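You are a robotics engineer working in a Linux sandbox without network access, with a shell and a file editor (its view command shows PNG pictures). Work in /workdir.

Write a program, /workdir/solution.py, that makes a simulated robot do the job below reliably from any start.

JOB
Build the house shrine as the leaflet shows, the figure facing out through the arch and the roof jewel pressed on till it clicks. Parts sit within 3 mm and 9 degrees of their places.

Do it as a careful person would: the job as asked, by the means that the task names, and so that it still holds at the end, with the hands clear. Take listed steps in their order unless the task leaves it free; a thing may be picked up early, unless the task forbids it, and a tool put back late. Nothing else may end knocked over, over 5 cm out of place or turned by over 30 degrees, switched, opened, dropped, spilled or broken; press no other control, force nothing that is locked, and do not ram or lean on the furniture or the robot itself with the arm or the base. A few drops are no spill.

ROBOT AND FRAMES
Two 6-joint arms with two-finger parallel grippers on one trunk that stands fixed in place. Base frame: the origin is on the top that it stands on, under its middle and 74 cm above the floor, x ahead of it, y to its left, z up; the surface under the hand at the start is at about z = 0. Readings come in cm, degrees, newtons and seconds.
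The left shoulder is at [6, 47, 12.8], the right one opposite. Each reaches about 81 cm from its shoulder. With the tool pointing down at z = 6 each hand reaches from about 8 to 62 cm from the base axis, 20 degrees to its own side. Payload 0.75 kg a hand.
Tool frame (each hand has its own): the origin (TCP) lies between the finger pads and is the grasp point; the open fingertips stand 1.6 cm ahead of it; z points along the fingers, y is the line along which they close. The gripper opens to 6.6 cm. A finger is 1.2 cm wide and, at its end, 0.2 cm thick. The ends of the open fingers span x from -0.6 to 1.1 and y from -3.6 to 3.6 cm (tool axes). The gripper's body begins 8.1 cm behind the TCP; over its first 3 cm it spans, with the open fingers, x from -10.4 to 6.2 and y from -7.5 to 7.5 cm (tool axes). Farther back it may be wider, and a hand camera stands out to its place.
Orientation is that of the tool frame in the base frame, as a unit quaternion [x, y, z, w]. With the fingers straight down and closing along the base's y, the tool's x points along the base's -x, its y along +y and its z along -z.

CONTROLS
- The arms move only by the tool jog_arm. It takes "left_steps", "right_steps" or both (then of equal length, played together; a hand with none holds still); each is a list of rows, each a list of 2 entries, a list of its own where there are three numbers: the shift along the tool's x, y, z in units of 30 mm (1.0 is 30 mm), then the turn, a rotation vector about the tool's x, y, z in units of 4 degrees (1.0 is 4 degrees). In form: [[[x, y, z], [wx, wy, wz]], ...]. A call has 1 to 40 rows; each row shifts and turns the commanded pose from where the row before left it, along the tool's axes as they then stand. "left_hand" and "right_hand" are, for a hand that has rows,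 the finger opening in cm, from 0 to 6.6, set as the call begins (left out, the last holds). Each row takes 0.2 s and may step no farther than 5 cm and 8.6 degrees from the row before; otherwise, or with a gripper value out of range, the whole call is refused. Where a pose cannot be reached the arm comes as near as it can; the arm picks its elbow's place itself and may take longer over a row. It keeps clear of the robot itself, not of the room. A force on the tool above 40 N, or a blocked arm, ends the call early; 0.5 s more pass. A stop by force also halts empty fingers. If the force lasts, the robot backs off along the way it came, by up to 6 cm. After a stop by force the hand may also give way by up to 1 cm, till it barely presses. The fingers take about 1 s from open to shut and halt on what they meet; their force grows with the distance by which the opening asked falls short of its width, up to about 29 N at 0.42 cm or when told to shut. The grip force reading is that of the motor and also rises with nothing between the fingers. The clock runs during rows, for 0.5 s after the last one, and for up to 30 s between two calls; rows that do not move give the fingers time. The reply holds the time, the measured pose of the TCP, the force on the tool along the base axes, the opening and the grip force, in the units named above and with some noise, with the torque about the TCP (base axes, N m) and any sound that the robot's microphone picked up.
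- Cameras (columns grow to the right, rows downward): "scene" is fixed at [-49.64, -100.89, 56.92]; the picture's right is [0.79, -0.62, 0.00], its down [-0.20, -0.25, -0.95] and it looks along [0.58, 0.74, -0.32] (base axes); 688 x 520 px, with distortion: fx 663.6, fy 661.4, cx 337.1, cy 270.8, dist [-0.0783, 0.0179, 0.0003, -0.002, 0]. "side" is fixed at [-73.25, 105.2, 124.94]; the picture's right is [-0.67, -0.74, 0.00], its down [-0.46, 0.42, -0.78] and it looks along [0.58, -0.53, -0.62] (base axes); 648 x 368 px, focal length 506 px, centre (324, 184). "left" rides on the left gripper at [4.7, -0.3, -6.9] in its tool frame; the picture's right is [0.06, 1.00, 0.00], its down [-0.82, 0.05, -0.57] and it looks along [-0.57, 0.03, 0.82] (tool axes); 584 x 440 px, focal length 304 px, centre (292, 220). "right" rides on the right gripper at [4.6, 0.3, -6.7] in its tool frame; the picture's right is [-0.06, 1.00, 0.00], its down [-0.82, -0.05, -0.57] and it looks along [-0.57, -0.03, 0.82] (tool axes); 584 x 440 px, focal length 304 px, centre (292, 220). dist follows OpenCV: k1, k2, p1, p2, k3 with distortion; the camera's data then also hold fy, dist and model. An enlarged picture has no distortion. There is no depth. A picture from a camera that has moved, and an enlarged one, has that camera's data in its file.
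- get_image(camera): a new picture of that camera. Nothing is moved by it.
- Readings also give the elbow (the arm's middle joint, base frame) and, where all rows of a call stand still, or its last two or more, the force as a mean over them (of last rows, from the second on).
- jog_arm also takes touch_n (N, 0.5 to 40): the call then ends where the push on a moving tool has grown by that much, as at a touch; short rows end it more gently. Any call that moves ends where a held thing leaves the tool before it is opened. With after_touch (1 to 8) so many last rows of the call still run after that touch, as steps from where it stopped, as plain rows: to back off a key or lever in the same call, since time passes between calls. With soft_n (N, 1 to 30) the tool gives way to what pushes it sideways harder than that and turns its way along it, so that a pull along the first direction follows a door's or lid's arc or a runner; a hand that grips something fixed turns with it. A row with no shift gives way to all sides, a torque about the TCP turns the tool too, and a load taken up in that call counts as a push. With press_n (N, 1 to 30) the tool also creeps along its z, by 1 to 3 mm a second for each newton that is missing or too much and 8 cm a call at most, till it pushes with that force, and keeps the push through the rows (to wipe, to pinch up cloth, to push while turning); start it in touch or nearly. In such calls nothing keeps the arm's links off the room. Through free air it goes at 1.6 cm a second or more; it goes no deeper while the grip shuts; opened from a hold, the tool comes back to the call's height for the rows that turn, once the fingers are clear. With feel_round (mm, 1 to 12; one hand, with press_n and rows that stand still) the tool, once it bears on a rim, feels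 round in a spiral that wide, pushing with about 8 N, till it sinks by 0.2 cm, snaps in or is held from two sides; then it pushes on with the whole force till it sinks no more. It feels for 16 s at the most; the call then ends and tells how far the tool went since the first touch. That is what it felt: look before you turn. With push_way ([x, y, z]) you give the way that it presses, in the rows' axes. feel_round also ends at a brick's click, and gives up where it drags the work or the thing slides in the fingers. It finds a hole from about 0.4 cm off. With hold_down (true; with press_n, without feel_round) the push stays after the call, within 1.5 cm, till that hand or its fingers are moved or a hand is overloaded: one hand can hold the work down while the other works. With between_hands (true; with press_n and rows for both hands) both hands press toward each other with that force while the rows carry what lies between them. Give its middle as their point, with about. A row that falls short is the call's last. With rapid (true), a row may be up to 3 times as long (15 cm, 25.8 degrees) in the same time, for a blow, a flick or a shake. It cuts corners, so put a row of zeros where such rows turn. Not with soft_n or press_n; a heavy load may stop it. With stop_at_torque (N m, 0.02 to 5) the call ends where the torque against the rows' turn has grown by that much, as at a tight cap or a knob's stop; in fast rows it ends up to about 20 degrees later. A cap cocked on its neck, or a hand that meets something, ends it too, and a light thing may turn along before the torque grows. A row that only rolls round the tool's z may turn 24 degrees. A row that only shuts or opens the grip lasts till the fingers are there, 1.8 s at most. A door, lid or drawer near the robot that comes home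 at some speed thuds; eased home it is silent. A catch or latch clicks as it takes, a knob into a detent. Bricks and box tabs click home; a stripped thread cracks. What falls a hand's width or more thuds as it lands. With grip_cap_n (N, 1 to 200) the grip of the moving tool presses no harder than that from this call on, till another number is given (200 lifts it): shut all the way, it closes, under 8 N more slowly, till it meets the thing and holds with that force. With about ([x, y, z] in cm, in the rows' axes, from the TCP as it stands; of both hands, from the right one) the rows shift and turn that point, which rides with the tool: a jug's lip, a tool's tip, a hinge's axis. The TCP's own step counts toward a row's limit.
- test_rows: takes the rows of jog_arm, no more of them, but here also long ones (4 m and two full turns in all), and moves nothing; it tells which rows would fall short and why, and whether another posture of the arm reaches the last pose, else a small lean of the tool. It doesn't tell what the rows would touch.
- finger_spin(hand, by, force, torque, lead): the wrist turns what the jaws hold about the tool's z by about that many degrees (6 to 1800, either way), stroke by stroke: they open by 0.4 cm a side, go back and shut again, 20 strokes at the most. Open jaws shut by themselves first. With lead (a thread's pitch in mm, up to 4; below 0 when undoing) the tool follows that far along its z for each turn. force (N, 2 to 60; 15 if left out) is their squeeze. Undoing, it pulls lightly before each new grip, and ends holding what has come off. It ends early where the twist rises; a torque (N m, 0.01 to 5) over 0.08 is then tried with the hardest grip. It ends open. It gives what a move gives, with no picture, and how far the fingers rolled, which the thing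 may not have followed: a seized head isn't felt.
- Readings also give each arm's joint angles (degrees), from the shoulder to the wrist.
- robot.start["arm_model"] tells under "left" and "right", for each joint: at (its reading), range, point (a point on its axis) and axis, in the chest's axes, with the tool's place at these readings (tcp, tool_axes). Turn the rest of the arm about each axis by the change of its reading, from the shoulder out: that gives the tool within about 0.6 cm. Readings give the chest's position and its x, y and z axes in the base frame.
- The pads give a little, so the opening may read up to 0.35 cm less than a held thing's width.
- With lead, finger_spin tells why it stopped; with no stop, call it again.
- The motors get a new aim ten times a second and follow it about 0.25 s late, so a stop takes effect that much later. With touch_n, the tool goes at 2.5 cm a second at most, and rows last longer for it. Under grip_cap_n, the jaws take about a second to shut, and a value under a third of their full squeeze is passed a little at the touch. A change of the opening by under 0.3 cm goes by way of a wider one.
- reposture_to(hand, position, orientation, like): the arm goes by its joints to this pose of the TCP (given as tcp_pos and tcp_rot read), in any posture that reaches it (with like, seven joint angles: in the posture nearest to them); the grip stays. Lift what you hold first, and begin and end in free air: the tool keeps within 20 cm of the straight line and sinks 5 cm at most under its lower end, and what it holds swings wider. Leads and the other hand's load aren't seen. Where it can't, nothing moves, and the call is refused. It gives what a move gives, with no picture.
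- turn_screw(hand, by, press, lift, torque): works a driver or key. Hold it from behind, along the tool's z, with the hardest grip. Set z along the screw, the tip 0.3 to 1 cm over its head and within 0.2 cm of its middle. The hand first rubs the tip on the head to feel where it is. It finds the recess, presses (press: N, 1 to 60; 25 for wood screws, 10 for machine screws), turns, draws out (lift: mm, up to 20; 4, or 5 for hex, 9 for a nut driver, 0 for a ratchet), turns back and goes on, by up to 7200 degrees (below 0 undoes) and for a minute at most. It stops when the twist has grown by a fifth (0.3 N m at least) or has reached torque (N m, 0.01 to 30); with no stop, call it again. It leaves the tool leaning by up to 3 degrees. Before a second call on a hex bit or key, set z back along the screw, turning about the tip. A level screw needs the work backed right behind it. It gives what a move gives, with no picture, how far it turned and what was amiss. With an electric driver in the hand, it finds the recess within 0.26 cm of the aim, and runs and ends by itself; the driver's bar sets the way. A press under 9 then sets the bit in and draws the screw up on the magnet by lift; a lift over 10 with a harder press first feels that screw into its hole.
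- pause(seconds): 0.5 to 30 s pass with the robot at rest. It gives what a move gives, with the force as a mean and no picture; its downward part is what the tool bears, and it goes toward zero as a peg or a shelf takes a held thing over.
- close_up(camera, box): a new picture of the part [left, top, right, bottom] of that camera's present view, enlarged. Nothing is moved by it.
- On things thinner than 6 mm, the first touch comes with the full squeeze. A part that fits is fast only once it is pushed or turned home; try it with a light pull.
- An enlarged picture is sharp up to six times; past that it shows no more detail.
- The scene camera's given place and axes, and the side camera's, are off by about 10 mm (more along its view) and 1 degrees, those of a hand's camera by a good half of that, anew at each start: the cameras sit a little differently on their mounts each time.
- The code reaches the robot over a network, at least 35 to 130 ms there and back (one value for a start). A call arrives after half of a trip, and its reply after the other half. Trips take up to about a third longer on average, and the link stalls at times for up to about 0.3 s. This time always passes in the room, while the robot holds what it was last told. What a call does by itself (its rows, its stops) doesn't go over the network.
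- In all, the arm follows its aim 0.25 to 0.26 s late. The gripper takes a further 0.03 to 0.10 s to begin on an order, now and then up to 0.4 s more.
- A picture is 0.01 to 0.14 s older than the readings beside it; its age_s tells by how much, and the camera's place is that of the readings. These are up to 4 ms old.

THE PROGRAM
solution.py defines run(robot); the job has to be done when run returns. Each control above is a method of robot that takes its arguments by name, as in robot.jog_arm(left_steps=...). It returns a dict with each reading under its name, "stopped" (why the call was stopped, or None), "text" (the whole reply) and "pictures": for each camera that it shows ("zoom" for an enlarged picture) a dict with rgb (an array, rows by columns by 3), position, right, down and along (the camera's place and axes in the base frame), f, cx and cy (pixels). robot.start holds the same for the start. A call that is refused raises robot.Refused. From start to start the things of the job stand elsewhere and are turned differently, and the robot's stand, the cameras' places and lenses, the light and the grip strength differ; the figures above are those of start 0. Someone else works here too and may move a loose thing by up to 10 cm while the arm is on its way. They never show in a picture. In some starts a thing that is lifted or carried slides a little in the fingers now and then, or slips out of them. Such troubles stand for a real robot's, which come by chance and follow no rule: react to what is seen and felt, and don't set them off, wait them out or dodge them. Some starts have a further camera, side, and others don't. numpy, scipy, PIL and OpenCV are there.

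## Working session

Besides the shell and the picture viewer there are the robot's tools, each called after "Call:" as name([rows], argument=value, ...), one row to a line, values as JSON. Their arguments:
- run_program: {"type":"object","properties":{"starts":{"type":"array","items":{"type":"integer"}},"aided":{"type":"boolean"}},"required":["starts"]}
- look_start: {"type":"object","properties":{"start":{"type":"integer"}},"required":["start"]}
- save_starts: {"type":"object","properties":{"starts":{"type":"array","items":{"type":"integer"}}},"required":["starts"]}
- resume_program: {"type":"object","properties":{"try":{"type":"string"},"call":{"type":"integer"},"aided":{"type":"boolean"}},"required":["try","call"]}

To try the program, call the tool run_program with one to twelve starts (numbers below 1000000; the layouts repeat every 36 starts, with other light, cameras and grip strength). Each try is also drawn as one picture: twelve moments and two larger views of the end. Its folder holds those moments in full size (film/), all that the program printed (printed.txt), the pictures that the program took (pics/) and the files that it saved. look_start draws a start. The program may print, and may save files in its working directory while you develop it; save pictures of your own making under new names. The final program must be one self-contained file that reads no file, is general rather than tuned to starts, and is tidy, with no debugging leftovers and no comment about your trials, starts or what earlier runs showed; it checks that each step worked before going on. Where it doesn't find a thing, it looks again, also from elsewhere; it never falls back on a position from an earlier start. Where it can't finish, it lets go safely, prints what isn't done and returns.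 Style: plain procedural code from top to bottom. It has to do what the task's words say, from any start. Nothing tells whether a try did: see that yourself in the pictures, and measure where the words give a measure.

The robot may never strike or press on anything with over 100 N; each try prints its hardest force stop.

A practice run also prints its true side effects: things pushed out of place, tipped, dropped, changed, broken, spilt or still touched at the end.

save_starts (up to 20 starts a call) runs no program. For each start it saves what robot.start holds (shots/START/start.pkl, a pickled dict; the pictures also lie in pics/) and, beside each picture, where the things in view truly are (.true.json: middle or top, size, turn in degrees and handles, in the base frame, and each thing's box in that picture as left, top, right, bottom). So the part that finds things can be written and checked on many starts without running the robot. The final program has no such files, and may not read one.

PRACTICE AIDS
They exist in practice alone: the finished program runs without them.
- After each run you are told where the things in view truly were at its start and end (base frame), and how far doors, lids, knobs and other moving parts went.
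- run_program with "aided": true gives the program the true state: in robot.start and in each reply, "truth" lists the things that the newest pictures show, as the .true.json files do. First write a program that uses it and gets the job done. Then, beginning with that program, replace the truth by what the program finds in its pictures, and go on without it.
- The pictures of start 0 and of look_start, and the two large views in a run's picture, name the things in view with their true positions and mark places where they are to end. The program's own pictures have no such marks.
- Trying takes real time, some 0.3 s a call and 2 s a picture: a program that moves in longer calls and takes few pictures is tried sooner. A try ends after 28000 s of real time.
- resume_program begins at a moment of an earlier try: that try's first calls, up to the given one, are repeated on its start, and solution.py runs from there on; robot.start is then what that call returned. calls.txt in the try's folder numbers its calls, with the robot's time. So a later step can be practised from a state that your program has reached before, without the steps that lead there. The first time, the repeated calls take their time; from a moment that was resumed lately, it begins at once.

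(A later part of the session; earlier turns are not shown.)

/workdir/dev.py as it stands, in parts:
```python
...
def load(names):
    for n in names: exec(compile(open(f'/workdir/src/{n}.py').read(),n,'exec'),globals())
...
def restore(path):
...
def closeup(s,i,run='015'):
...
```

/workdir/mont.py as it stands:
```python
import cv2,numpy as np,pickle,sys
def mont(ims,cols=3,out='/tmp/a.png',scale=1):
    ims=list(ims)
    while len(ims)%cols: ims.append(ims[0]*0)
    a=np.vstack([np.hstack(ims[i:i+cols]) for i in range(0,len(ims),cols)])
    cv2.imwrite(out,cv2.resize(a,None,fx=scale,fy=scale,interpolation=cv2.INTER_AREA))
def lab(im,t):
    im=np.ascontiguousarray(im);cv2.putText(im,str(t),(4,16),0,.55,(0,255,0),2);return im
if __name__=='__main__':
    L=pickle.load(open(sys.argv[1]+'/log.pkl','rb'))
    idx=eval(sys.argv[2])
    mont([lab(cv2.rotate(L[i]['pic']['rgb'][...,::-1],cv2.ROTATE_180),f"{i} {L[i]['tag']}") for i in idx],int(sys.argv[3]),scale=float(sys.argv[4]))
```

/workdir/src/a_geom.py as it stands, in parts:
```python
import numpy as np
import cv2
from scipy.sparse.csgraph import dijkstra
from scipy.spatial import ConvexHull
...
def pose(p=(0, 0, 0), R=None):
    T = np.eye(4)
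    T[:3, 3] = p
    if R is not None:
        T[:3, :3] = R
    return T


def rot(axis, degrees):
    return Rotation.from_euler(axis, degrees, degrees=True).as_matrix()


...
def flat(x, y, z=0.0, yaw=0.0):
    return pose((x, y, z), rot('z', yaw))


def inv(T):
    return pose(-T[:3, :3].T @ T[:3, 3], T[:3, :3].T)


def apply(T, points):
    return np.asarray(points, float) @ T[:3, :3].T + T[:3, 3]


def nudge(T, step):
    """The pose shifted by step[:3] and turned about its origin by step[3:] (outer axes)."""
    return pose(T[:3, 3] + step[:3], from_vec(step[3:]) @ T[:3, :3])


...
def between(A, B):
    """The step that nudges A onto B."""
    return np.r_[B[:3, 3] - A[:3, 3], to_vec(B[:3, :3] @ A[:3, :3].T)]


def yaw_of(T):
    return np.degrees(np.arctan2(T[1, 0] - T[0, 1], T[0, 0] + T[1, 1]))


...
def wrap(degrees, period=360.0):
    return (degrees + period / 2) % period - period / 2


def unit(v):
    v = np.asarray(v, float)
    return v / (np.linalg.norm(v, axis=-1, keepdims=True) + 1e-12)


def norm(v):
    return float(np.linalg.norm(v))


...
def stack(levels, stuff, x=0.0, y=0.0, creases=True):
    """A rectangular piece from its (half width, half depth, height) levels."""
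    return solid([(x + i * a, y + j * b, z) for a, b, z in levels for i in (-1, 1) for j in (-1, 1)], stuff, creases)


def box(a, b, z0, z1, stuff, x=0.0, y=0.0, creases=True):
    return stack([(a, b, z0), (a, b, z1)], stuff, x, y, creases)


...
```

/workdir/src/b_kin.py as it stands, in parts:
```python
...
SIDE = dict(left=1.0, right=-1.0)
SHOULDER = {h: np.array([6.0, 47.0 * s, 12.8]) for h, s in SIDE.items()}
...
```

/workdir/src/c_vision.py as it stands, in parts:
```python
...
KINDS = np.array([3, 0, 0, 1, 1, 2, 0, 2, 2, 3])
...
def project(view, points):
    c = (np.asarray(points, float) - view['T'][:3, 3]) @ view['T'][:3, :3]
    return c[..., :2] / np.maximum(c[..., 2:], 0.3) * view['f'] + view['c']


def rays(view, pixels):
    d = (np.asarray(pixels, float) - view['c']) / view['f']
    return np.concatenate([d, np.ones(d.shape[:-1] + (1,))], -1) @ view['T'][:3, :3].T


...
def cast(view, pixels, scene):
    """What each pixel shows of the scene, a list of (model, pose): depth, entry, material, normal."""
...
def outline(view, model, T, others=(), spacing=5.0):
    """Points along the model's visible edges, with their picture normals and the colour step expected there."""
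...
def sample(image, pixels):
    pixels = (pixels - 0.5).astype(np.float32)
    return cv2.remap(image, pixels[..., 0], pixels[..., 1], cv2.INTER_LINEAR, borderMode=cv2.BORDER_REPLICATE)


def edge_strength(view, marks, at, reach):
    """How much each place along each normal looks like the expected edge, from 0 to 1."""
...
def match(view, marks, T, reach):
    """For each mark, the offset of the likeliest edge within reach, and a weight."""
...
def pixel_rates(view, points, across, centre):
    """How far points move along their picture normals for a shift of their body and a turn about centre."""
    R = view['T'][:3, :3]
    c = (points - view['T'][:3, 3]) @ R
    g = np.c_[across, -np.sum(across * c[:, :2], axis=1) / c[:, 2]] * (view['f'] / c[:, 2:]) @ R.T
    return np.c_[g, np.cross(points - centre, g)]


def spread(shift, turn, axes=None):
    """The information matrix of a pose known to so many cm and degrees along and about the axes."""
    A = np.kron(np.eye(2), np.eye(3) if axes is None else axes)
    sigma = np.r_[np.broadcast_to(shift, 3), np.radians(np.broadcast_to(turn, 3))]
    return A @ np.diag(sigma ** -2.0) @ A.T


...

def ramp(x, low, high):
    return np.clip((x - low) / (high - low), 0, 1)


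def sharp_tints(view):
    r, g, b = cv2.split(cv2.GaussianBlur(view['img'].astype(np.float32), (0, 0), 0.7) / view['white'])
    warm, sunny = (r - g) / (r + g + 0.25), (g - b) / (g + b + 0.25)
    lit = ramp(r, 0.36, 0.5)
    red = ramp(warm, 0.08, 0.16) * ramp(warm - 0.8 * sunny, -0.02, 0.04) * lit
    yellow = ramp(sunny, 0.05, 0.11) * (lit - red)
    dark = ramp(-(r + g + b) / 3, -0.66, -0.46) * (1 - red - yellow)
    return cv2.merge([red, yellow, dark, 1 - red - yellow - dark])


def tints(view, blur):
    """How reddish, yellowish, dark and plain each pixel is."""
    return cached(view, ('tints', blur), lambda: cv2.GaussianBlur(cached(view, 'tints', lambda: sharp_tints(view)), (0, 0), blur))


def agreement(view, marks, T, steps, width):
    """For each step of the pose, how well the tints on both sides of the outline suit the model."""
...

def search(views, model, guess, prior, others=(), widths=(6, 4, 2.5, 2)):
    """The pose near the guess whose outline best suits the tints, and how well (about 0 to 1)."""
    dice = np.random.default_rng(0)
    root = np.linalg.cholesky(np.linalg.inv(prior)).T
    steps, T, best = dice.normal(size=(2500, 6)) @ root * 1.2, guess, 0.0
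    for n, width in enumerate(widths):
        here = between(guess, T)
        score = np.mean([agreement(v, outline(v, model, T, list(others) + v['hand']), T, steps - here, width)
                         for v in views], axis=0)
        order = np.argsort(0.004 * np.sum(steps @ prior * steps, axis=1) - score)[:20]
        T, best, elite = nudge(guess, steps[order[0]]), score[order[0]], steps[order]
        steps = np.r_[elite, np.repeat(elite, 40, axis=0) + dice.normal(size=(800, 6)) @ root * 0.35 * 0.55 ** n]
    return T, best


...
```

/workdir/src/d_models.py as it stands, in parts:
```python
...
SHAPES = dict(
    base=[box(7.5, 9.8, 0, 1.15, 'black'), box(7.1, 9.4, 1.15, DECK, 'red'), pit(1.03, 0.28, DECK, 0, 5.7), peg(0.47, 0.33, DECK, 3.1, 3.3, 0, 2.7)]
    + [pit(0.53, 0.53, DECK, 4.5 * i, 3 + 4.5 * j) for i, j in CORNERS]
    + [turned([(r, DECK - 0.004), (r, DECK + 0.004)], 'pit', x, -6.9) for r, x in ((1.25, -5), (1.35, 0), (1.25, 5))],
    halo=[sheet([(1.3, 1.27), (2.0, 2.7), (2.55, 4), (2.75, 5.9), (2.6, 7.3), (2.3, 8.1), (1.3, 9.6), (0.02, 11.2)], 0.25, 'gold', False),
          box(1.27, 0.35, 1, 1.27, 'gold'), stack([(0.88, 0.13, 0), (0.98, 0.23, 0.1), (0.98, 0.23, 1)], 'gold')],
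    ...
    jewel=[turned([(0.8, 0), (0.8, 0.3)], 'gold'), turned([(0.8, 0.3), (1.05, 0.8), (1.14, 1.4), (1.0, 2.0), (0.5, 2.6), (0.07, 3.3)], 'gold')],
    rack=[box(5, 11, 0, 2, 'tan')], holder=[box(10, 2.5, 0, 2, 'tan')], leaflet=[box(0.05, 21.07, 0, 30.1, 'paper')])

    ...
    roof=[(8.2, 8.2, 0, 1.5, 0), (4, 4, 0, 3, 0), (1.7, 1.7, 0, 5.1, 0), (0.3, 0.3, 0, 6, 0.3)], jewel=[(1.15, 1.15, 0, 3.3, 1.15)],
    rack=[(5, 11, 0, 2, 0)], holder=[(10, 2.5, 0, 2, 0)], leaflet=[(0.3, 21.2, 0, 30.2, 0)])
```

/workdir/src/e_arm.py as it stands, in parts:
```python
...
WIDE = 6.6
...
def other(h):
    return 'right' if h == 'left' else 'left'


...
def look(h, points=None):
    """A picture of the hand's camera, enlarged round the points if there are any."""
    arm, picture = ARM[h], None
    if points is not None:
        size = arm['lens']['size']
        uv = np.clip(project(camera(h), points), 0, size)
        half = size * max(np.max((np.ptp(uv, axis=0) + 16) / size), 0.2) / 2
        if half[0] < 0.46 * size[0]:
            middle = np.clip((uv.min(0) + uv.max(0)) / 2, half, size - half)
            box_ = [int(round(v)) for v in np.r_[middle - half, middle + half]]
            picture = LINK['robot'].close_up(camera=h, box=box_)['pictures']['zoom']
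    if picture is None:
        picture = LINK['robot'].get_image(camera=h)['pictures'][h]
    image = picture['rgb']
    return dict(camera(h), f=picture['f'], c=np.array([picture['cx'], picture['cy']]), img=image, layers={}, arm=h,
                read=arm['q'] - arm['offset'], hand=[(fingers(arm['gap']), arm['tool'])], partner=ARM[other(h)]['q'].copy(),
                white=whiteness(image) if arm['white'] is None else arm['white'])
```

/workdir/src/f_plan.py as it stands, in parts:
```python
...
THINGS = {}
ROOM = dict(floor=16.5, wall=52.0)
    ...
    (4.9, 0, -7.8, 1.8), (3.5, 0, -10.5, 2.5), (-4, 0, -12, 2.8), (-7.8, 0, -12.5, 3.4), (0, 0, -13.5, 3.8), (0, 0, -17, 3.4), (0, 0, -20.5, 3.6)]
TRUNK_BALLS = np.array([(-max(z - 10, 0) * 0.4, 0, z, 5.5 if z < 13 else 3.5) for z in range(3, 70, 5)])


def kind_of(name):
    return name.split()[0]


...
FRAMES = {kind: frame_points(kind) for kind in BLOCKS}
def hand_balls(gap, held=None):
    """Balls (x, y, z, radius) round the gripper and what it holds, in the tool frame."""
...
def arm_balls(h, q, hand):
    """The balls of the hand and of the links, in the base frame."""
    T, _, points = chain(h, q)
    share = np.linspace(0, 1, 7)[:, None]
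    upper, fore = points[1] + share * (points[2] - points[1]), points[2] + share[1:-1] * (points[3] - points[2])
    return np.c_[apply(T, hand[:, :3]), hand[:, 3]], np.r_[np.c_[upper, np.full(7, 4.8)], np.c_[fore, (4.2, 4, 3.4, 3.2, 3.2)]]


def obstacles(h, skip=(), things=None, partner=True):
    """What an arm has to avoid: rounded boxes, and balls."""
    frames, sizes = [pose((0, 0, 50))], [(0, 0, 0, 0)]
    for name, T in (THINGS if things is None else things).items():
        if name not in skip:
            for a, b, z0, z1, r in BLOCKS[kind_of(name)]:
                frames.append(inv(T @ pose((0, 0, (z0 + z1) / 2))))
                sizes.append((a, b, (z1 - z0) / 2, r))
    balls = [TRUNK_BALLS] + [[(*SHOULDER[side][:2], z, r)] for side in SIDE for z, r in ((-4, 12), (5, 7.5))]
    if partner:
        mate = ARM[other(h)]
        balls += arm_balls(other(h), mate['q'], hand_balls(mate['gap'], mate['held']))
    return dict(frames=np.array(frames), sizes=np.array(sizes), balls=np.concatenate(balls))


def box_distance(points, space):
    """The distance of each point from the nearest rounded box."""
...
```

View /tmp/a.png

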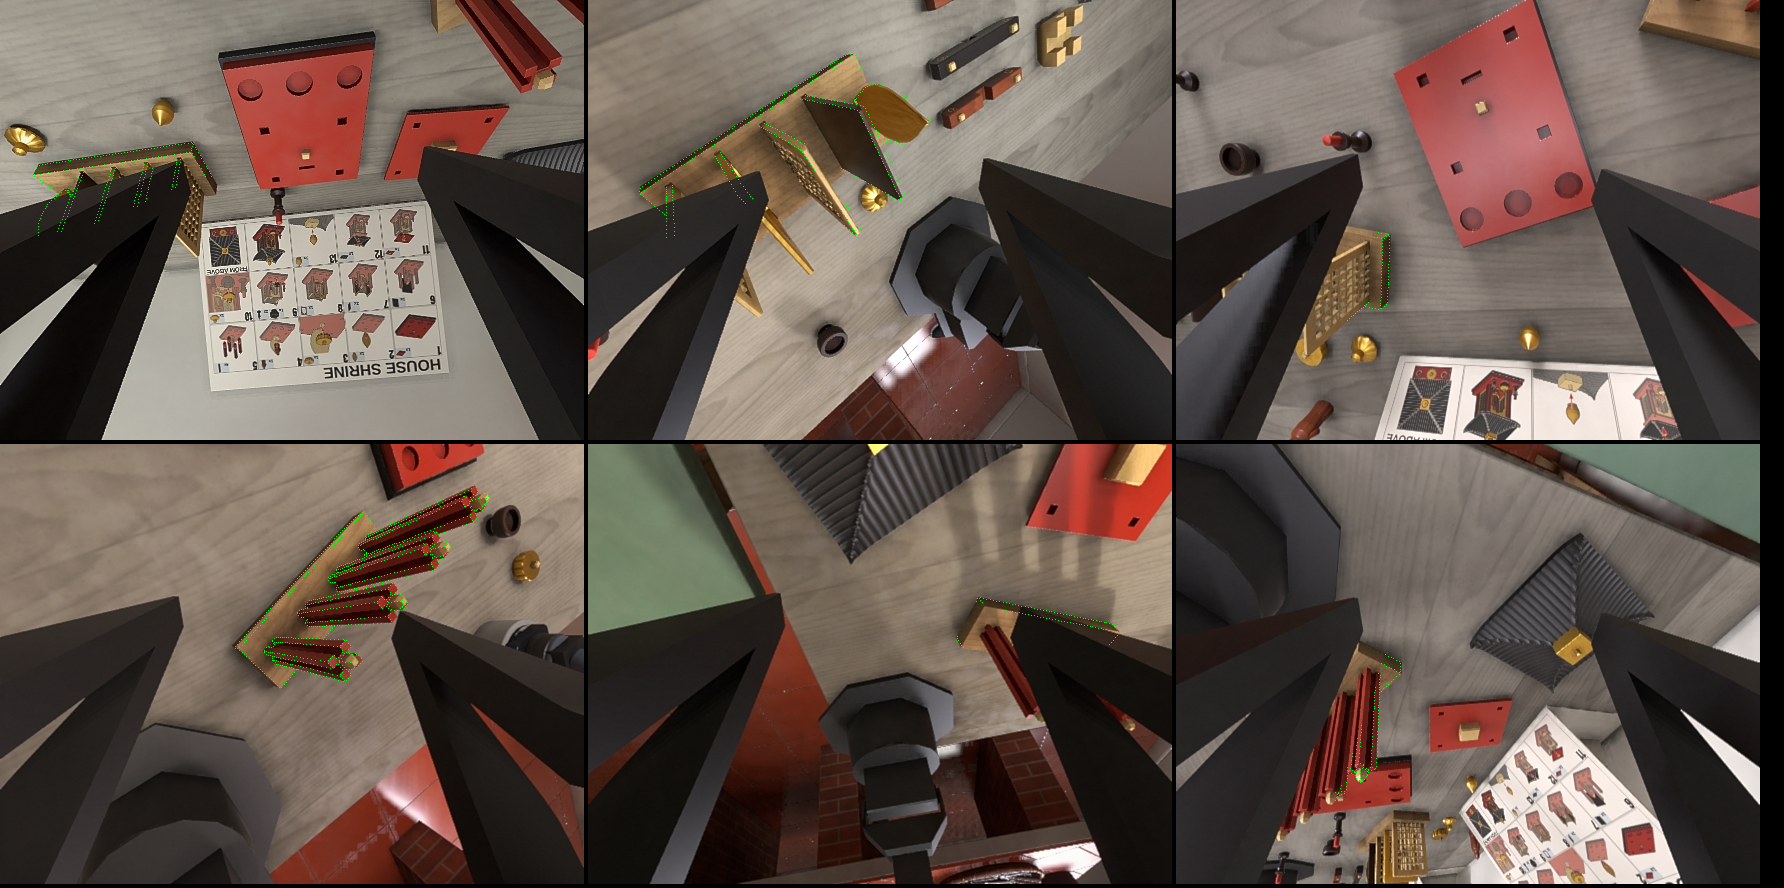

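```bash
cd /workdir; cp -r src src_old; python - <<'EOF'
s=open('src/c_vision.py').read()
a=s.index("def spread(");b=s.index("def ramp(")
s=s[:a]+'''def spread(shift, turn, axes=np.eye(3), lever=(0, 0, 0)):
    """The covariance of a pose known to so many cm and degrees, along and about axes that lie at lever from its origin."""
    A = np.kron(np.eye(2), axes)
    A[:3, 3:] = np.cross(lever, axes.T).T
    return A @ np.diag(np.r_[np.broadcast_to(shift, 3), np.radians(np.broadcast_to(turn, 3))] ** 2) @ A.T


def body(model, T, doubt):
    """A model to be fitted, with the guess at its pose and that guess's covariance."""
    return dict(model=model, T=T, guess=T, doubt=doubt, share=0.0)


def scenery(bodies, but=None):
    return [(b['model'], b['T']) for b in bodies if b is not but]


def move_view(view, M):
    view['T'], view['hand'] = M @ view['T'], [(model, M @ T) for model, T in view['hand']]


def fit(views, bodies, others=(), pivot=None, reaches=(6, 4, 3, 2.5)):
    """Refine the bodies' poses on the edges of the views; with a pivot, the cameras give a little about it.
    Each body is told the share of its edges that was found. Gives the covariance of all poses."""
    count = len(bodies) + len(views) * (pivot is not None)
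    cameras = [body(None, pose(pivot), spread(0.25, 0.35)) for _ in range(count - len(bodies))]
    prior = block_diag(*[np.linalg.inv(b['doubt']) for b in bodies + cameras])
    for reach in reaches:
        found = []
        for (i, b), (j, view) in product(enumerate(bodies), enumerate(views)):
            marks = outline(view, b['model'], b['T'], scenery(bodies, b) + list(others) + view['hand'])
            if len(marks['t']) > 5:
                found.append((i, j, marks) + match(view, marks, b['T'], reach))
        for _ in range(4):
            H, g = prior.copy(), prior @ np.concatenate([between(b['T'], b['guess']) for b in bodies + cameras])
            tally = np.zeros((len(bodies), len(views), 2))
            for i, j, marks, target, weight in found:
                points = apply(bodies[i]['T'], marks['points'])
                miss = np.sum((target - project(views[j], points)) * marks['across'], axis=1)
                J = np.zeros((len(miss), count, 6))
                J[:, i] = pixel_rates(views[j], points, marks['across'], bodies[i]['T'][:3, 3])
                if cameras:
                    J[:, len(bodies) + j] = -pixel_rates(views[j], points, marks['across'], pivot)
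                J, w = J.reshape(len(miss), -1), weight / (1 + (miss / (0.3 * reach)) ** 2) ** 2 / (1.0 + 0.02 * len(miss))
                H, g = H + J.T @ (J * w[:, None]), g + J.T @ (w * miss)
                tally[i, j] = np.sum(weight * (np.abs(miss) < 1.5)), len(miss)
            for n, (b, step) in enumerate(zip(bodies + cameras, np.linalg.solve(H, g).reshape(-1, 6))):
                b['T'], before = nudge(b['T'], step), b['T']
                if n >= len(bodies):
                    move_view(views[n - len(bodies)], b['T'] @ inv(before))
    for b, counts in zip(bodies, tally):
        b['share'], b['counts'] = counts[:, 0].sum() / max(counts[:, 1].sum(), 10), counts
    return np.linalg.inv(H)


'''+s[b:]
a=s.index("def search(")
s=s[:a]+'''def search(views, b, others=(), widths=(6, 4, 2.5, 2)):
    """Move a body to the pose near its guess whose outline best suits the tints."""
    dice = np.random.default_rng(0)
    root, prior = np.linalg.cholesky(b['doubt']).T, np.linalg.inv(b['doubt'])
    steps = dice.normal(size=(2500, 6)) @ root * 1.2
    for n, width in enumerate(widths):
        T, here = b['T'], between(b['guess'], b['T'])
        score = np.mean([agreement(v, outline(v, b['model'], T, list(others) + v['hand']), T, steps - here, width)
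                         for v in views], axis=0)
        order = np.argsort(0.004 * np.sum(steps @ prior * steps, axis=1) - score)[:20]
        b['T'], b['suits'], elite = nudge(b['guess'], steps[order[0]]), score[order[0]], steps[order]
        steps = np.r_[elite, np.repeat(elite, 40, axis=0) + dice.normal(size=(800, 6)) @ root * 0.35 * 0.55 ** n]


def locate(views, model, guess, doubt, others=()):
    """Search for a model near a guess, then fit it. Gives the body."""
    b = body(model, guess, doubt)
    search(views, b, others)
    fit(views, [b], others)
    return b
'''
s=s.replace("return cv2.merge([red, yellow, dark, 1 - red - yellow - dark])","return cv2.merge([red, yellow, dark, ramp(b, 0.9, 1.6)])")
s=s.replace('"""How reddish, yellowish, dark and plain each pixel is."""','"""How reddish, yellowish, dark and bright each pixel is."""')
open('src/c_vision.py','w').write(s)
s=open('src/a_geom.py').read()
s=s.replace("import numpy as np\nimport cv2\n","from itertools import product\n\nimport cv2\nimport numpy as np\nfrom scipy.linalg import block_diag\n")
s+='''

def joined(parts):
    """One model from several, each with its pose."""
    return [dict(piece, points=apply(T, piece['points']), planes=piece['planes'] @ inv(T)) for model, T in parts for piece in model]
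'''
open('src/a_geom.py','w').write(s)
s=open('src/d_models.py').read()
s=s.replace("rack=[box(5, 11, 0, 2, 'tan')], holder=[box(10, 2.5, 0, 2, 'tan')]","rack=[box(4.63, 10.76, 0, 1.8, 'tan')], holder=[box(9.85, 2.9, 0, 2, 'tan')]")
s=s.replace("rack=[(5, 11, 0, 2, 0)], holder=[(10, 2.5, 0, 2, 0)]","rack=[(4.7, 10.8, 0, 1.8, 0)], holder=[(9.9, 2.9, 0, 2, 0)]")
s+='''
# How the parts stand in the rack and in the holder.
STORED = dict(
    rack={'halo': flat(0, -8.92, 1), 'plain': flat(0, -4.38, 0.6), 'lattice 1': flat(0, 0.03, 0.6), 'arch': flat(0, 4.43, 0.6),
          'lattice 2': flat(0, 8.84, 0.6)},
    holder={'post %d' % (n + 1): flat(5 * n - 7.5, 0, 1) for n in range(4)})
'''
open('src/d_models.py','w').write(s)
s=open('src/e_arm.py').read()
s=s.replace("read=arm['q'] - arm['offset'], hand=","read=arm['q'] - arm['offset'], gap=arm['gap'], hand=")
open('src/e_arm.py','w').write(s)
EOF
cat > src/g_find.py <<'EOF'


# ---------------------------------------------------------------- finding things

CELL = 0.5
GRID_X, GRID_Y, GRID_Z = np.arange(-12, 80, CELL), np.arange(-68, 76, CELL), np.arange(CELL / 2, 15, CELL)
GROUND = np.stack(np.meshgrid(GRID_X, GRID_Y, [0.5], indexing='ij'), -1)[:, :, 0]
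LEANING = pose(R=rot('y', 29))
# The turns at which each kind is sought.
TURNS = dict(base=range(0, 180, 10), leaflet=range(-12, 13, 3), rack=range(0, 360, 6), holder=range(0, 180, 6),
             roof=range(0, 90, 10), ceiling=range(0, 90, 10))


def known(but=()):
    return [(SHAPES[kind_of(name)], T) for name, T in THINGS.items() if name not in but]


def usable(view, scene=()):
    """Where the picture shows neither the fingers nor the other arm nor the scene's things."""
    mask = np.ones(view['img'].shape[:2], np.float32)
    for model, T in view['hand'] + list(scene):
        for piece in model:
            points = apply(T, piece['points'])
            if np.max((points - view['T'][:3, 3]) @ view['T'][:3, 2]) > 3:
                hull = cv2.convexHull(np.clip(project(view, points), -2e4, 2e4).astype(np.int32))
                cv2.fillConvexPoly(mask, hull, 0)
                cv2.polylines(mask, [hull], True, 0, 7)
    balls = np.concatenate(arm_balls(other(view['arm']), view['partner'], hand_balls(WIDE)) + (FIXED_BALLS,))
    depth = (balls[:, :3] - view['T'][:3, 3]) @ view['T'][:3, 2]
    for ball, far in zip(balls, depth):
        if far > ball[3] + 3:
            cv2.circle(mask, [int(v) for v in project(view, ball[:3])], int(ball[3] * view['f'] / far) + 2, 0, -1)
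    return mask


def volume(views, scene=()):
    """For each cell over the table the mean of the tints that the views show there, and how well the table is seen."""
    total = np.zeros((len(GRID_Z), len(GRID_X), len(GRID_Y), 4), np.float32)
    seen = np.zeros(total.shape[:3], np.float32)
    for view in views:
        mask, R = usable(view, scene), view['T'][:3, :3]
        image = tints(view, 1.0) * mask[..., None]
        lens = np.array([[view['f'], 0, view['c'][0] - 0.5], [0, view['f'], view['c'][1] - 0.5], [0, 0, 1]]) @ R.T
        depth = np.float32((GROUND - view['T'][:3, 3]) @ R[:, 2])
        for k, z in enumerate(GRID_Z):
            warp = lens @ np.c_[(0, CELL, 0), (CELL, 0, 0), (GRID_X[0], GRID_Y[0], z) - view['T'][:3, 3]]
            far = depth + np.float32((z - 0.5) * R[2, 2])
            weight = (far > 5) * (45 / np.maximum(far, 45)) ** 3
            how = dict(dsize=depth.shape[::-1], flags=cv2.INTER_LINEAR | cv2.WARP_INVERSE_MAP)
            total[k] += cv2.warpPerspective(image, warp, **how) * weight[..., None]
            seen[k] += cv2.warpPerspective(mask, warp, **how) * weight
    return np.moveaxis(total / (seen[..., None] + 0.3), 3, 0).copy(), seen[2]


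def whole(kind):
    """A kind's model; that of a store together with the parts in it."""
    return SHAPES[kind] + joined((SHAPES[kind_of(name)], T) for name, T in STORED.get(kind, {}).items())


def probes(kind):
    """Points on a kind's surface and points beside it, each with a tint and a weight."""
    if kind == 'leaflet':
        inner = apply(LEANING, list(product([0], range(-20, 21, 4), (0.5, 1.5))) + list(product([0], (-20.3, 20.3), range(1, 12))))
        outer = np.r_[list(product((-1, -2), range(-20, 21, 4), [0])), apply(LEANING, list(product([0], (-22.3, 22.3), range(1, 12))))]
        return np.r_[inner, outer], np.full(88, 3), np.repeat((1, -1), 44) / 44
    model, found = whole(kind), []
    corners = np.concatenate([piece['points'] for piece in model])
    centre, size = (corners.min(0) + corners.max(0)) / 2, norm(np.ptp(corners, axis=0))
    pixels = np.random.default_rng(0).uniform(-0.5, 0.5, (500, 2)) * size
    for azimuth in range(20, 360, 45):
        back = rot('z', azimuth) @ rot('y', -40)
        view = dict(T=pose(centre + back[:, 0] * 200, back @ rot('y', -90)), f=200.0, c=np.zeros(2))
        depth, owner, stuff, normal = cast(view, pixels, [(model, np.eye(4))])
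        points = view['T'][:3, 3] + rays(view, pixels) * depth[:, None]
        found.append(np.c_[points, normal, KINDS[stuff]][owner == 0])
    found = np.concatenate(found)
    inner, sides = found[::1 + len(found) // 110], found[np.abs(found[:, 5]) < 0.9]
    sides = sides[::1 + len(sides) // 90]
    outer = sides[:, :3] + unit(sides[:, 3:6] * (1, 1, 0)) * 1.1
    return (np.r_[inner[:, :3] - 0.2 * inner[:, 3:6], outer], np.r_[inner[:, 6], sides[:, 6]].astype(int),
            np.r_[np.full(len(inner), 1 / len(inner)), np.full(len(sides), -0.8 / len(sides))])


def peaks(cells, kind, allowed=None, count=3):
    """The likeliest upright places of a kind in a volume, with their scores."""
    points, tint, weights = probes(kind)
    pad = 48
    cells = np.pad(cells, ((0, 0), (0, 0), (pad, pad), (pad, pad)))
    best, best_yaw = np.full(GROUND.shape[:2], -1, np.float32), np.zeros(GROUND.shape[:2])
    for yaw in TURNS.get(kind, [0]):
        at = np.round(points @ rot('z', yaw).T / CELL + (pad, pad, -0.5)).astype(int)
        score = np.zeros_like(best)
        for (i, j, k), t, weight in zip(np.clip(at, 0, (2 * pad, 2 * pad, len(GRID_Z) - 1)), tint, weights):
            score += np.float32(weight) * cells[t, k, i:i + len(GRID_X), j:j + len(GRID_Y)]
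        best_yaw[score > best] = yaw
        best = np.maximum(best, score)
    if allowed is not None:
        best[~allowed] = -1
    found = []
    for _ in range(count):
        i, j = np.unravel_index(best.argmax(), best.shape)
        found.append((float(best[i, j]), flat(GRID_X[i], GRID_Y[j], 0, best_yaw[i, j])))
        best[np.hypot(GRID_X[:, None] - GRID_X[i], GRID_Y - GRID_Y[j]) < 2.5] = -1
    return found


def free_ground(but=()):
    """The cells of the table within reach that nothing known stands on."""
    cells, space = GROUND.reshape(-1, 3), obstacles('left', but, partner=False)
    near = np.min([np.linalg.norm(cells - SHOULDER[h], axis=1) for h in SIDE], axis=0)
    free = (box_distance(cells, space) > 1) & (near < 70) & (near > 16) & (np.hypot(cells[:, 0], cells[:, 1]) > 8)
    if 'leaflet' in THINGS:
        local = apply(inv(THINGS['leaflet']), cells)
        free &= ((local[:, 0] < 0) | (np.abs(local[:, 1]) > 21)) & (cells[:, 0] < ROOM['wall'])
    return (free & (cells[:, 0] > 2) & (np.abs(cells[:, 1]) < 56)).reshape(GROUND.shape[:2])


def best_views(views, kind, T, scene, count=4):
    """The views that show a thing best, from different sides."""
    points, rated, chosen = apply(T, FRAMES[kind][::3]), [], []
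    for view in views:
        far = (points - view['T'][:3, 3]) @ view['T'][:3, 2]
        uv = project(view, points)
        inside = np.all((uv > 0) & (uv < view['img'].shape[1::-1]), axis=1) & (far > 5)
        if inside.mean() > 0.3:
            shown = np.mean(inside & (cast(view, uv, view['hand'] + scene)[0] > far) & (sample(usable(view), uv[None])[0] > 0.5))
            rated.append([shown ** 2 * min(view['f'] / far.mean(), 12), unit(view['T'][:3, 3] - points.mean(0)), view])
    while len(chosen) < count and rated:
        rated.sort(key=lambda entry: entry[0])
        worth, way, view = rated.pop()
        if worth > 0.8:
            chosen.append(view)
        for entry in rated:
            entry[0] *= 1 - 0.7 * max(entry[1] @ way, 0) ** 8
    return chosen
EOF
python - <<'EOF'
s=open('/workdir/src/f_plan.py').read()
s=s.replace("""TRUNK_BALLS = np.array([(-max(z - 10, 0) * 0.4, 0, z, 5.5 if z < 13 else 3.5) for z in range(3, 70, 5)])
""","""FIXED_BALLS = np.array([(-max(z - 10, 0) * 0.4, 0, z, 5.5 if z < 13 else 3.5) for z in range(3, 70, 5)]
                       + [(*SHOULDER[h][:2], z, r) for h in SIDE for z, r in ((-4, 12), (5, 7.5))])
""")
s=s.replace("    balls = [TRUNK_BALLS] + [[(*SHOULDER[side][:2], z, r)] for side in SIDE for z, r in ((-4, 12), (5, 7.5))]\n","    balls = [FIXED_BALLS]\n")
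open('/workdir/src/f_plan.py','w').write(s)
EOF
cat > t.py <<'EOF'
from dev import *
import time,sys
s=int(sys.argv[1])
L=restore(f'runs/014_start{s}');views=L['views']
TR=dict(pickle.load(open(f'runs/015_start{s}/log.pkl','rb'))['THINGS'])
b=THINGS['base'];THINGS.clear();THINGS['base']=b
def near(T):
    n=min(TR,key=lambda n:norm((TR[n]-T)[:2,3]));return f'{n}({norm((TR[n]-T)[:2,3]):.1f})'
t0=time.time()
cells,seen=volume(views,known());print('vol',time.time()-t0)
for kind in ('leaflet','rack','holder','roof','ceiling'):
    t0=time.time();best=None
    for sc,T in peaks(cells,kind,free_ground(),2):
        if kind=='leaflet':T=T@LEANING
        vs=best_views(views,kind,T,known())
        r=locate(vs,whole(kind),T,spread((.6,.6,.1),(.3,.3,3)),known()) if vs else dict(share=0,suits=0,T=T)
        print(kind,f"{sc:.2f} views {len(vs)} share {r['share']:.2f} suits {r['suits']:.2f}",r['T'][:3,3],round(yaw_of(r['T'])),near(r['T']))
        if best is None: best=r
    THINGS[kind]=best['T']
    for n,T in STORED.get(kind,{}).items(): THINGS[n]=best['T']@T
    if kind=='leaflet': ROOM['wall']=best['T'][0,3]+17
    print('  t',round(time.time()-t0,1))
cells,seen=volume(views,known());fr=free_ground()
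for kind in ('figure','candlestick','bowl','lotus','lid','jewel'):
    t0=time.time()
    for sc,T in peaks(cells,kind,fr,4):
        vs=best_views(views,kind,T,known())
        r=locate(vs,whole(kind),T,spread((.5,.5,.1),(.3,.3,1)),known()) if vs else dict(share=0,suits=0,T=T)
        print(kind,f"{sc:.2f} views {len(vs)} share {r['share']:.2f} suits {r['suits']:.2f}",r['T'][:3,3],near(r['T']))
    print('  t',round(time.time()-t0,1))
im=np.hstack([np.uint8(255*np.clip(np.dstack([cells[2,2]*.7,cells[1,2],cells[0,2]+cells[1,2]]),0,1))[::-1,::-1],np.uint8(np.dstack([np.clip(seen*50,0,255)]*2+[fr*120]))[::-1,::-1]])
cv2.imwrite(f'/tmp/a{s}.png',cv2.resize(im,None,fx=3,fy=3))
EOF
python t.py 13 > /tmp/o13 & python t.py 35 > /tmp/o35; wait; cat /tmp/o13 /tmp/o35
```

```text
vol 3.446286916732788
leaflet 0.70 views 4 share 0.88 suits 0.00 [54.75  6.67  0.07] 1 leaflet(0.4)
leaflet 0.45 views 4 share 0.41 suits 0.00 [54.82 15.5   0.06] 0 leaflet(9.1)
  t 0.5
rack 0.28 views 4 share 0.63 suits 0.57 [ 34.11 -33.05  -0.07] 4 lattice 2(0.3)
rack 0.22 views 4 share 0.18 suits 0.05 [ 31.58 -31.59  -0.01] 156 lattice 2(3.2)
  t 3.2
holder 0.30 views 4 share 0.75 suits 0.52 [19.1  25.87 -0.06] 64 holder(0.2)
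holder 0.25 views 4 share 0.63 suits 0.28 [21.23 30.4  -0.07] 65 post(2.3)
  t 4.2
roof 0.23 views 4 share 0.82 suits 0.44 [44.56 41.94 -0.02] 23 roof(0.1)
roof 0.21 views 4 share 0.35 suits 0.10 [42.67 48.57 -0.01] 88 roof(6.9)
  t 2.4
ceiling 0.88 views 4 share 0.88 suits 0.81 [37.04 21.4   0.04] 71 ceiling(0.2)
ceiling 0.50 views 4 share 0.88 suits 0.80 [37.03 21.39  0.04] 71 ceiling(0.2)
  t 2.5
figure 0.41 views 4 share 0.81 suits 0.45 [ 58.69 -21.28   0.02] figure(0.3)
figure 0.26 views 3 share 0.79 suits 0.46 [ 58.88 -21.45  -0.05] figure(0.1)
figure 0.22 views 4 share 0.52 suits 0.26 [ 58.3  -21.02   0.11] figure(0.8)
figure 0.22 views 2 share 0.25 suits 0.13 [16.53 55.04  0.01] post(23.3)
  t 2.5
candlestick 0.47 views 4 share 0.85 suits 0.60 [ 50.45 -15.72  -0.02] candlestick(0.2)
candlestick 0.47 views 4 share 0.97 suits 0.63 [ 31.5  -13.44  -0.04] candlestick 2(0.2)
candlestick 0.35 views 2 share 0.36 suits 0.26 [ 11.44 -25.87  -0.  ] bowl(1.4)
candlestick 0.28 views 1 share 0.32 suits 0.15 [ 34.64 -54.17   0.02] halo(12.1)
  t 2.5
bowl 0.65 views 3 share 0.76 suits 0.71 [ 10.61 -25.84   0.02] bowl(0.6)
bowl 0.40 views 1 share 0.35 suits 0.25 [ 33.73 -54.52   0.01] halo(12.5)
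bowl 0.37 views 4 share 0.28 suits 0.19 [ 50.4  -15.37   0.01] candlestick(0.5)
bowl 0.31 views 4 share 0.19 suits 0.04 [49.95 50.97 -0.01] roof(10.6)
  t 2.2
lotus 0.63 views 4 share 0.88 suits 0.68 [15.25 -5.19 -0.03] lotus(0.1)
lotus 0.54 views 3 share 0.31 suits 0.33 [ 24.33 -40.42   0.01] lid(0.5)
lotus 0.31 views 4 share 0.15 suits 0.16 [ 44.99 -16.82  -0.  ] jewel(1.0)
lotus 0.28 views 4 share 0.24 suits 0.21 [ 45.17 -14.86  -0.03] jewel(1.3)
  t 2.9
lid 0.71 views 3 share 0.92 suits 0.88 [ 24.45 -40.07   0.01] lid(0.5)
lid 0.62 views 4 share 0.40 suits 0.42 [15.55 -5.16 -0.01] lotus(0.2)
lid 0.53 views 4 share 0.24 suits 0.34 [ 44.56 -16.51   0.05] jewel(0.5)
lid 0.22 views 4 share 0.35 suits 0.42 [15.48 -5.84 -0.  ] lotus(0.6)
  t 3.2
jewel 0.73 views 4 share 1.00 suits 0.86 [ 44.43 -15.78  -0.03] jewel(0.2)
jewel 0.67 views 4 share 0.58 suits 0.56 [ 24.93 -39.8   -0.01] lid(1.0)
jewel 0.52 views 4 share 0.34 suits 0.30 [15.55 -4.02 -0.01] lotus(1.2)
jewel 0.46 views 4 share 0.30 suits 0.37 [15.36 -6.38  0.01] lotus(1.1)
  t 2.7
vol 3.524669647216797
leaflet 0.58 views 4 share 0.91 suits 0.00 [55.18  2.55  0.16] -2 leaflet(0.3)
leaflet 0.41 views 4 share 0.41 suits 0.00 [55.58 10.59  0.06] -3 leaflet(7.8)
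  t 0.6
rack 0.27 views 4 share 0.66 suits 0.49 [ 38.15 -30.39   0.07] 4 rack(0.3)
rack 0.22 views 4 share 0.45 suits 0.22 [ 37.88 -30.53   0.  ] -176 rack(0.2)
  t 3.2
holder 0.39 views 4 share 0.87 suits 0.65 [26.83 29.12 -0.02] 90 holder(0.1)
holder 0.26 views 4 share 0.63 suits 0.38 [26.83 34.16 -0.01] 90 post 2(2.5)
  t 5.1
roof 0.20 views 4 share 0.94 suits 0.64 [44.84 39.28 -0.09] 33 roof(0.1)
roof 0.16 views 4 share 0.29 suits 0.16 [41.16 45.12 -0.  ] 32 roof(7.0)
  t 2.5
ceiling 0.87 views 4 share 0.96 suits 0.85 [39.24 18.29 -0.13] 0 ceiling(0.1)
ceiling 0.49 views 4 share 0.94 suits 0.75 [39.24 18.26 -0.08] 90 ceiling(0.1)
  t 2.7
figure 0.57 views 4 share 0.50 suits 0.35 [ 36.63 -15.35   0.04] figure(0.4)
figure 0.25 views 3 share 0.33 suits 0.19 [ 41.05 -55.37   0.  ] halo(16.3)
figure 0.22 views 2 share 0.22 suits 0.19 [16.32 55.38  0.01] post(21.5)
figure 0.19 views 4 share 0.19 suits 0.09 [26.06 -7.52  0.03] candlestick(1.4)
  t 3.0
candlestick 0.44 views 4 share 0.62 suits 0.53 [ 23.32 -44.32   0.09] candlestick 2(0.5)
candlestick 0.40 views 4 share 0.80 suits 0.57 [24.75 -7.82 -0.09] candlestick(0.0)
candlestick 0.34 views 2 share 0.37 suits 0.21 [ 34.39 -54.11  -0.01] candlestick 2(15.2)
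candlestick 0.29 views 4 share 0.27 suits 0.16 [ 51.19 -27.92   0.  ] bowl(0.7)
  t 2.7
bowl 0.61 views 4 share 0.84 suits 0.70 [ 51.14 -28.58   0.05] bowl(0.4)
bowl 0.34 views 4 share 0.25 suits 0.23 [ 23.   -44.14   0.07] candlestick 2(0.3)
bowl 0.33 views 4 share 0.76 suits 0.67 [ 51.17 -28.63   0.01] bowl(0.4)
bowl 0.28 views 4 share 0.24 suits 0.17 [24.62 -7.83  0.06] candlestick(0.1)
  t 2.8
lotus 0.69 views 4 share 0.80 suits 0.80 [17.31 10.82 -0.09] lotus(0.1)
lotus 0.53 views 4 share 0.30 suits 0.37 [ 23.83 -28.05   0.02] lid(0.4)
lotus 0.33 views 4 share 0.24 suits 0.21 [ 11.77 -13.44   0.01] jewel(1.4)
lotus 0.24 views 4 share 0.15 suits 0.26 [ 12.01 -14.87   0.04] jewel(0.9)
  t 2.8
lid 0.68 views 4 share 0.93 suits 0.78 [ 23.97 -27.88  -0.02] lid(0.3)
lid 0.64 views 4 share 0.47 suits 0.43 [16.77 10.95  0.02] lotus(0.4)
lid 0.47 views 4 share 0.28 suits 0.31 [ 12.12 -13.91   0.04] jewel(0.9)
lid 0.21 views 4 share 0.49 suits 0.37 [17.68 10.94  0.05] lotus(0.5)
  t 3.1
jewel 0.68 views 4 share 1.00 suits 0.88 [ 12.72 -14.1    0.02] jewel(0.4)
jewel 0.62 views 4 share 0.31 suits 0.44 [ 24.86 -27.84  -0.  ] lid(0.6)
jewel 0.51 views 4 share 0.36 suits 0.32 [18.45 10.84 -0.04] lotus(1.2)
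jewel 0.38 views 4 share 0.30 suits 0.32 [16.9   9.72 -0.02] lotus(1.2)
  t 2.4
```

```bash
cd /workdir; cat > t.py <<'EOF'
from dev import *
import time
def likeness(view,model,T,others=()):
    uv=project(view,apply(T,np.concatenate([p['points'] for p in model])))
    lo,hi=uv.min(0),uv.max(0);lo,hi=np.clip([lo-.1*(hi-lo),hi+.1*(hi-lo)],1,np.array(view['img'].shape[1::-1])-1)
    px=np.stack(np.meshgrid(*np.linspace(lo,hi,40).T),-1)
    _,owner,stuff,_=cast(view,px.reshape(-1,2),[(model,T)]+list(others)+view['hand'])
    seen=sample(tints(view,1.0),px).reshape(-1,4)[owner<=0,:3];want=np.eye(4)[KINDS[stuff[owner<=0]]][:,:3]
    return np.minimum(seen,want).sum(0),np.maximum(seen,want).sum(0)
def support(view,model,T):
    m=outline(view,model,T,view['hand'],3);at=project(view,apply(T,m['points']))
    _,raw=edge_strength(view,m,at,1.5);raw=raw.max(1)
    return np.mean(raw/(raw+.03))
for s,idx,kind,yaws in ((35,(0,1,2,3,4,5),'figure',range(0,360,15)),(13,(0,1,2,3,5),'lotus',range(0,90,6)),(35,(17,18,19,22),'lotus',range(0,90,6))):
  for i in idx:
    v,P=closeup(s,i);M=SHAPES[kind];b=locate([v],M,P,spread(.2,(.3,.3,3)));t0=time.time()
    Ts=[b['T']@flat(0,0,0,y) for y in yaws]
    print(s,i,'sup',np.int0(100*np.array([support(v,M,T) for T in Ts])) if hasattr(np,'int0') else (100*np.array([support(v,M,T) for T in Ts])).astype(int))
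    if kind=='figure':
        L=[likeness(v,M,T) for T in Ts]
        print('     yel',(100*np.array([a[1]/(c[1]+5) for a,c in L])).astype(int),'\n     red',(100*np.array([a[0]/(c[0]+5) for a,c in L])).astype(int),round(time.time()-t0,1))
EOF
python t.py
```

```text
35 0 sup [67 55 41 34 30 27 28 29 34 32 32 39 46 39 35 35 38 41 36 33 40 43 42 53]
     yel [63 43 24 14  5  0  0  0  0  0  0  0  0  0  0  0  0  0  0  0  2 14 28 46] 
     red [85 81 74 68 64 61 60 60 61 63 65 68 69 71 72 72 72 73 73 72 71 72 77 81] 0.6
35 1 sup [74 61 48 46 46 40 37 46 55 57 57 62 69 63 53 44 47 35 41 43 44 44 47 53]
     yel [12  5  3  2  1  0  0  0  0  0  0  0  0  0  0  0  0  0  0  0  0  1  3  5] 
     red [81 74 67 65 64 63 66 69 71 73 73 73 73 72 69 66 64 62 63 63 65 67 69 75] 0.5
35 2 sup [80 65 43 47 51 51 45 38 39 39 44 51 56 46 36 40 50 49 48 45 44 42 48 66]
     yel [0 0 0 0 0 0 0 0 0 0 0 0 0 0 0 0 0 0 0 0 0 0 0 0] 
     red [79 77 74 74 74 72 71 69 69 69 71 72 70 68 68 68 69 69 70 70 72 73 75 78] 0.6
35 3 sup [79 59 43 38 43 47 50 52 49 48 55 66 66 63 47 54 66 69 60 53 49 50 55 62]
     yel [40 17  8  5  2  0  0  0  0  0  0  0  0  0  0  0  0  0  0  0  1  3  7 17] 
     red [87 77 72 70 68 68 68 69 70 71 74 76 77 75 75 77 78 80 77 75 73 73 75 81] 0.5
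35 4 sup [72 66 46 38 33 32 33 37 39 47 50 57 56 55 47 43 38 38 38 45 40 54 62 73]
     yel [11 10  5  1  0  0  0  0  0  0  0  0  0  0  0  0  0  0  0  0  0  0  3  8] 
     red [57 55 51 47 46 44 44 45 47 51 53 54 54 54 53 51 51 51 51 51 52 54 56 57] 0.4
35 5 sup [66 55 44 35 36 33 37 38 42 47 48 56 57 58 52 46 43 34 34 36 31 35 45 58]
     yel [34 18 11  6  2  0  0  0  0  0  0  0  0  0  0  0  0  0  0  0  2  7 14 23] 
     red [82 75 70 66 65 64 66 66 69 70 71 72 73 72 71 70 69 67 66 65 65 67 71 77] 0.6
13 0 sup [68 67 65 64 63 62 61 60 60 60 61 62 64 65 67]
13 1 sup [61 60 57 56 55 55 55 54 56 57 57 57 57 59 61]
13 2 sup [52 51 50 47 47 46 46 47 49 50 49 50 51 50 52]
13 3 sup [71 71 69 66 65 64 63 64 64 64 64 64 65 66 71]
13 5 sup [68 67 65 62 61 63 61 61 60 61 62 62 63 64 66]
35 17 sup [69 67 65 64 62 63 61 62 62 62 63 62 64 65 67]
35 18 sup [69 69 66 64 64 63 63 62 62 61 61 62 63 65 68]
35 19 sup [69 69 66 63 63 62 62 63 63 64 64 64 65 66 68]
35 22 sup [70 68 66 65 64 63 62 63 63 63 63 63 64 66 69]
```

```bash
cd /workdir; cat > t.py <<'EOF'
from dev import *
import time
from itertools import combinations
SPINS=dict(figure=range(0,360,20),lotus=range(0,90,15))
def recognise(views,kind,T,doubt,others=()):
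    b=locate(views,SHAPES[kind],T,doubt,others)
    tries=[body(b['model'],b['T']@flat(0,0,0,yaw),spread((.2,.2,.1),(.3,.3,8))) for yaw in SPINS[kind]]
    for t in tries: fit(views,[t],others,reaches=(8,4,2.5))
    tries.sort(key=lambda t:-t['share'])
    return tries
rng=np.random.default_rng(0)
for s,idx,kind,per in ((35,(0,1,2,3,4,5),'figure',360),(13,(0,1,2,3,5),'lotus',90),(35,(17,18,19,22),'lotus',90)):
  for c in list(combinations(idx,1))+list(combinations(idx[:4],2)):
    vs=[closeup(s,i)[0] for i in c];P=closeup(s,c[0])[1];t0=time.time()
    tr=recognise(vs,kind,P@flat(*rng.normal(size=2)*.4,0,rng.uniform(0,360)),spread((.5,.5,.1),.3))
    print(s,c,[(round(float(wrap(yaw_of(t['T'])-yaw_of(P),per))),round(float(t['share']),2)) for t in tr[:5]],round(time.time()-t0,1))
EOF
python t.py
```

```text
35 (0,) [(14, 0.42), (-5, 0.3), (-164, 0.27), (-146, 0.21), (139, 0.21)] 1.4
35 (1,) [(9, 0.42), (176, 0.41), (-174, 0.38), (-153, 0.35), (146, 0.34)] 1.1
35 (2,) [(0, 0.8), (2, 0.75), (179, 0.51), (-176, 0.44), (69, 0.37)] 1.1
35 (3,) [(2, 0.72), (-179, 0.72), (-176, 0.63), (-107, 0.57), (-117, 0.54)] 1.0
35 (4,) [(-101, 0.29), (-166, 0.26), (-118, 0.24), (81, 0.21), (144, 0.21)] 1.0
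35 (5,) [(-1, 0.59), (-179, 0.51), (-169, 0.39), (10, 0.35), (158, 0.33)] 1.7
35 (0, 1) [(9, 0.39), (-171, 0.35), (174, 0.31), (-7, 0.28), (129, 0.26)] 2.8
35 (0, 2) [(-10, 0.3), (-127, 0.26), (69, 0.26), (35, 0.24), (54, 0.24)] 3.1
35 (0, 3) [(2, 0.51), (-179, 0.41), (-174, 0.4), (-114, 0.36), (-106, 0.35)] 2.6
35 (1, 2) [(-7, 0.39), (33, 0.31), (-126, 0.3), (54, 0.29), (-107, 0.28)] 3.1
35 (1, 3) [(3, 0.51), (-178, 0.47), (170, 0.39), (-130, 0.36), (-155, 0.34)] 2.9
35 (2, 3) [(149, 0.24), (-28, 0.23), (-87, 0.21), (93, 0.21), (-146, 0.2)] 2.2
13 (0,) [(2, 0.57), (16, 0.53), (-8, 0.52), (31, 0.48), (-43, 0.46)] 0.5
13 (1,) [(4, 0.61), (-1, 0.56), (-34, 0.54), (-22, 0.54), (22, 0.53)] 0.3
13 (2,) [(2, 0.47), (-28, 0.45), (32, 0.41), (18, 0.39), (-8, 0.38)] 0.4
13 (3,) [(-2, 0.59), (-11, 0.48), (-42, 0.48), (10, 0.47), (-28, 0.46)] 0.4
13 (5,) [(1, 0.55), (15, 0.54), (-15, 0.54), (30, 0.53), (45, 0.53)] 0.4
13 (0, 1) [(1, 0.5), (-5, 0.45), (16, 0.41), (-29, 0.41), (31, 0.41)] 0.9
13 (0, 2) [(0, 0.47), (-31, 0.46), (-16, 0.45), (13, 0.45), (28, 0.43)] 0.8
13 (0, 3) [(-11, 0.57), (4, 0.55), (17, 0.52), (31, 0.5), (-27, 0.49)] 0.7
13 (1, 2) [(0, 0.43), (-30, 0.35), (45, 0.35), (-15, 0.35), (15, 0.34)] 0.7
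13 (1, 3) [(-2, 0.43), (-14, 0.36), (15, 0.34), (-31, 0.33), (45, 0.32)] 0.7
13 (2, 3) [(-2, 0.41), (10, 0.37), (-18, 0.35), (-32, 0.34), (27, 0.33)] 0.7
35 (17,) [(0, 0.59), (15, 0.53), (-15, 0.53), (-44, 0.5), (-29, 0.5)] 0.4
35 (18,) [(1, 0.57), (13, 0.5), (-10, 0.49), (29, 0.46), (45, 0.44)] 0.3
35 (19,) [(-1, 0.57), (10, 0.51), (44, 0.51), (-16, 0.51), (28, 0.49)] 0.4
35 (22,) [(0, 0.59), (-14, 0.51), (15, 0.51), (30, 0.5), (-45, 0.47)] 0.4
35 (17, 18) [(0, 0.49), (14, 0.48), (-15, 0.48), (30, 0.45), (-30, 0.44)] 0.8
35 (17, 19) [(0, 0.46), (-15, 0.45), (14, 0.45), (30, 0.43), (-30, 0.42)] 0.7
35 (17, 22) [(7, 0.42), (-7, 0.41), (20, 0.4), (-22, 0.38), (39, 0.38)] 0.8
35 (18, 19) [(0, 0.57), (-2, 0.57), (-40, 0.48), (38, 0.47), (20, 0.46)] 0.8
35 (18, 22) [(0, 0.4), (15, 0.38), (30, 0.37), (-15, 0.36), (-45, 0.35)] 0.8
35 (19, 22) [(2, 0.46), (-10, 0.42), (16, 0.4), (-44, 0.4), (33, 0.38)] 0.7
```

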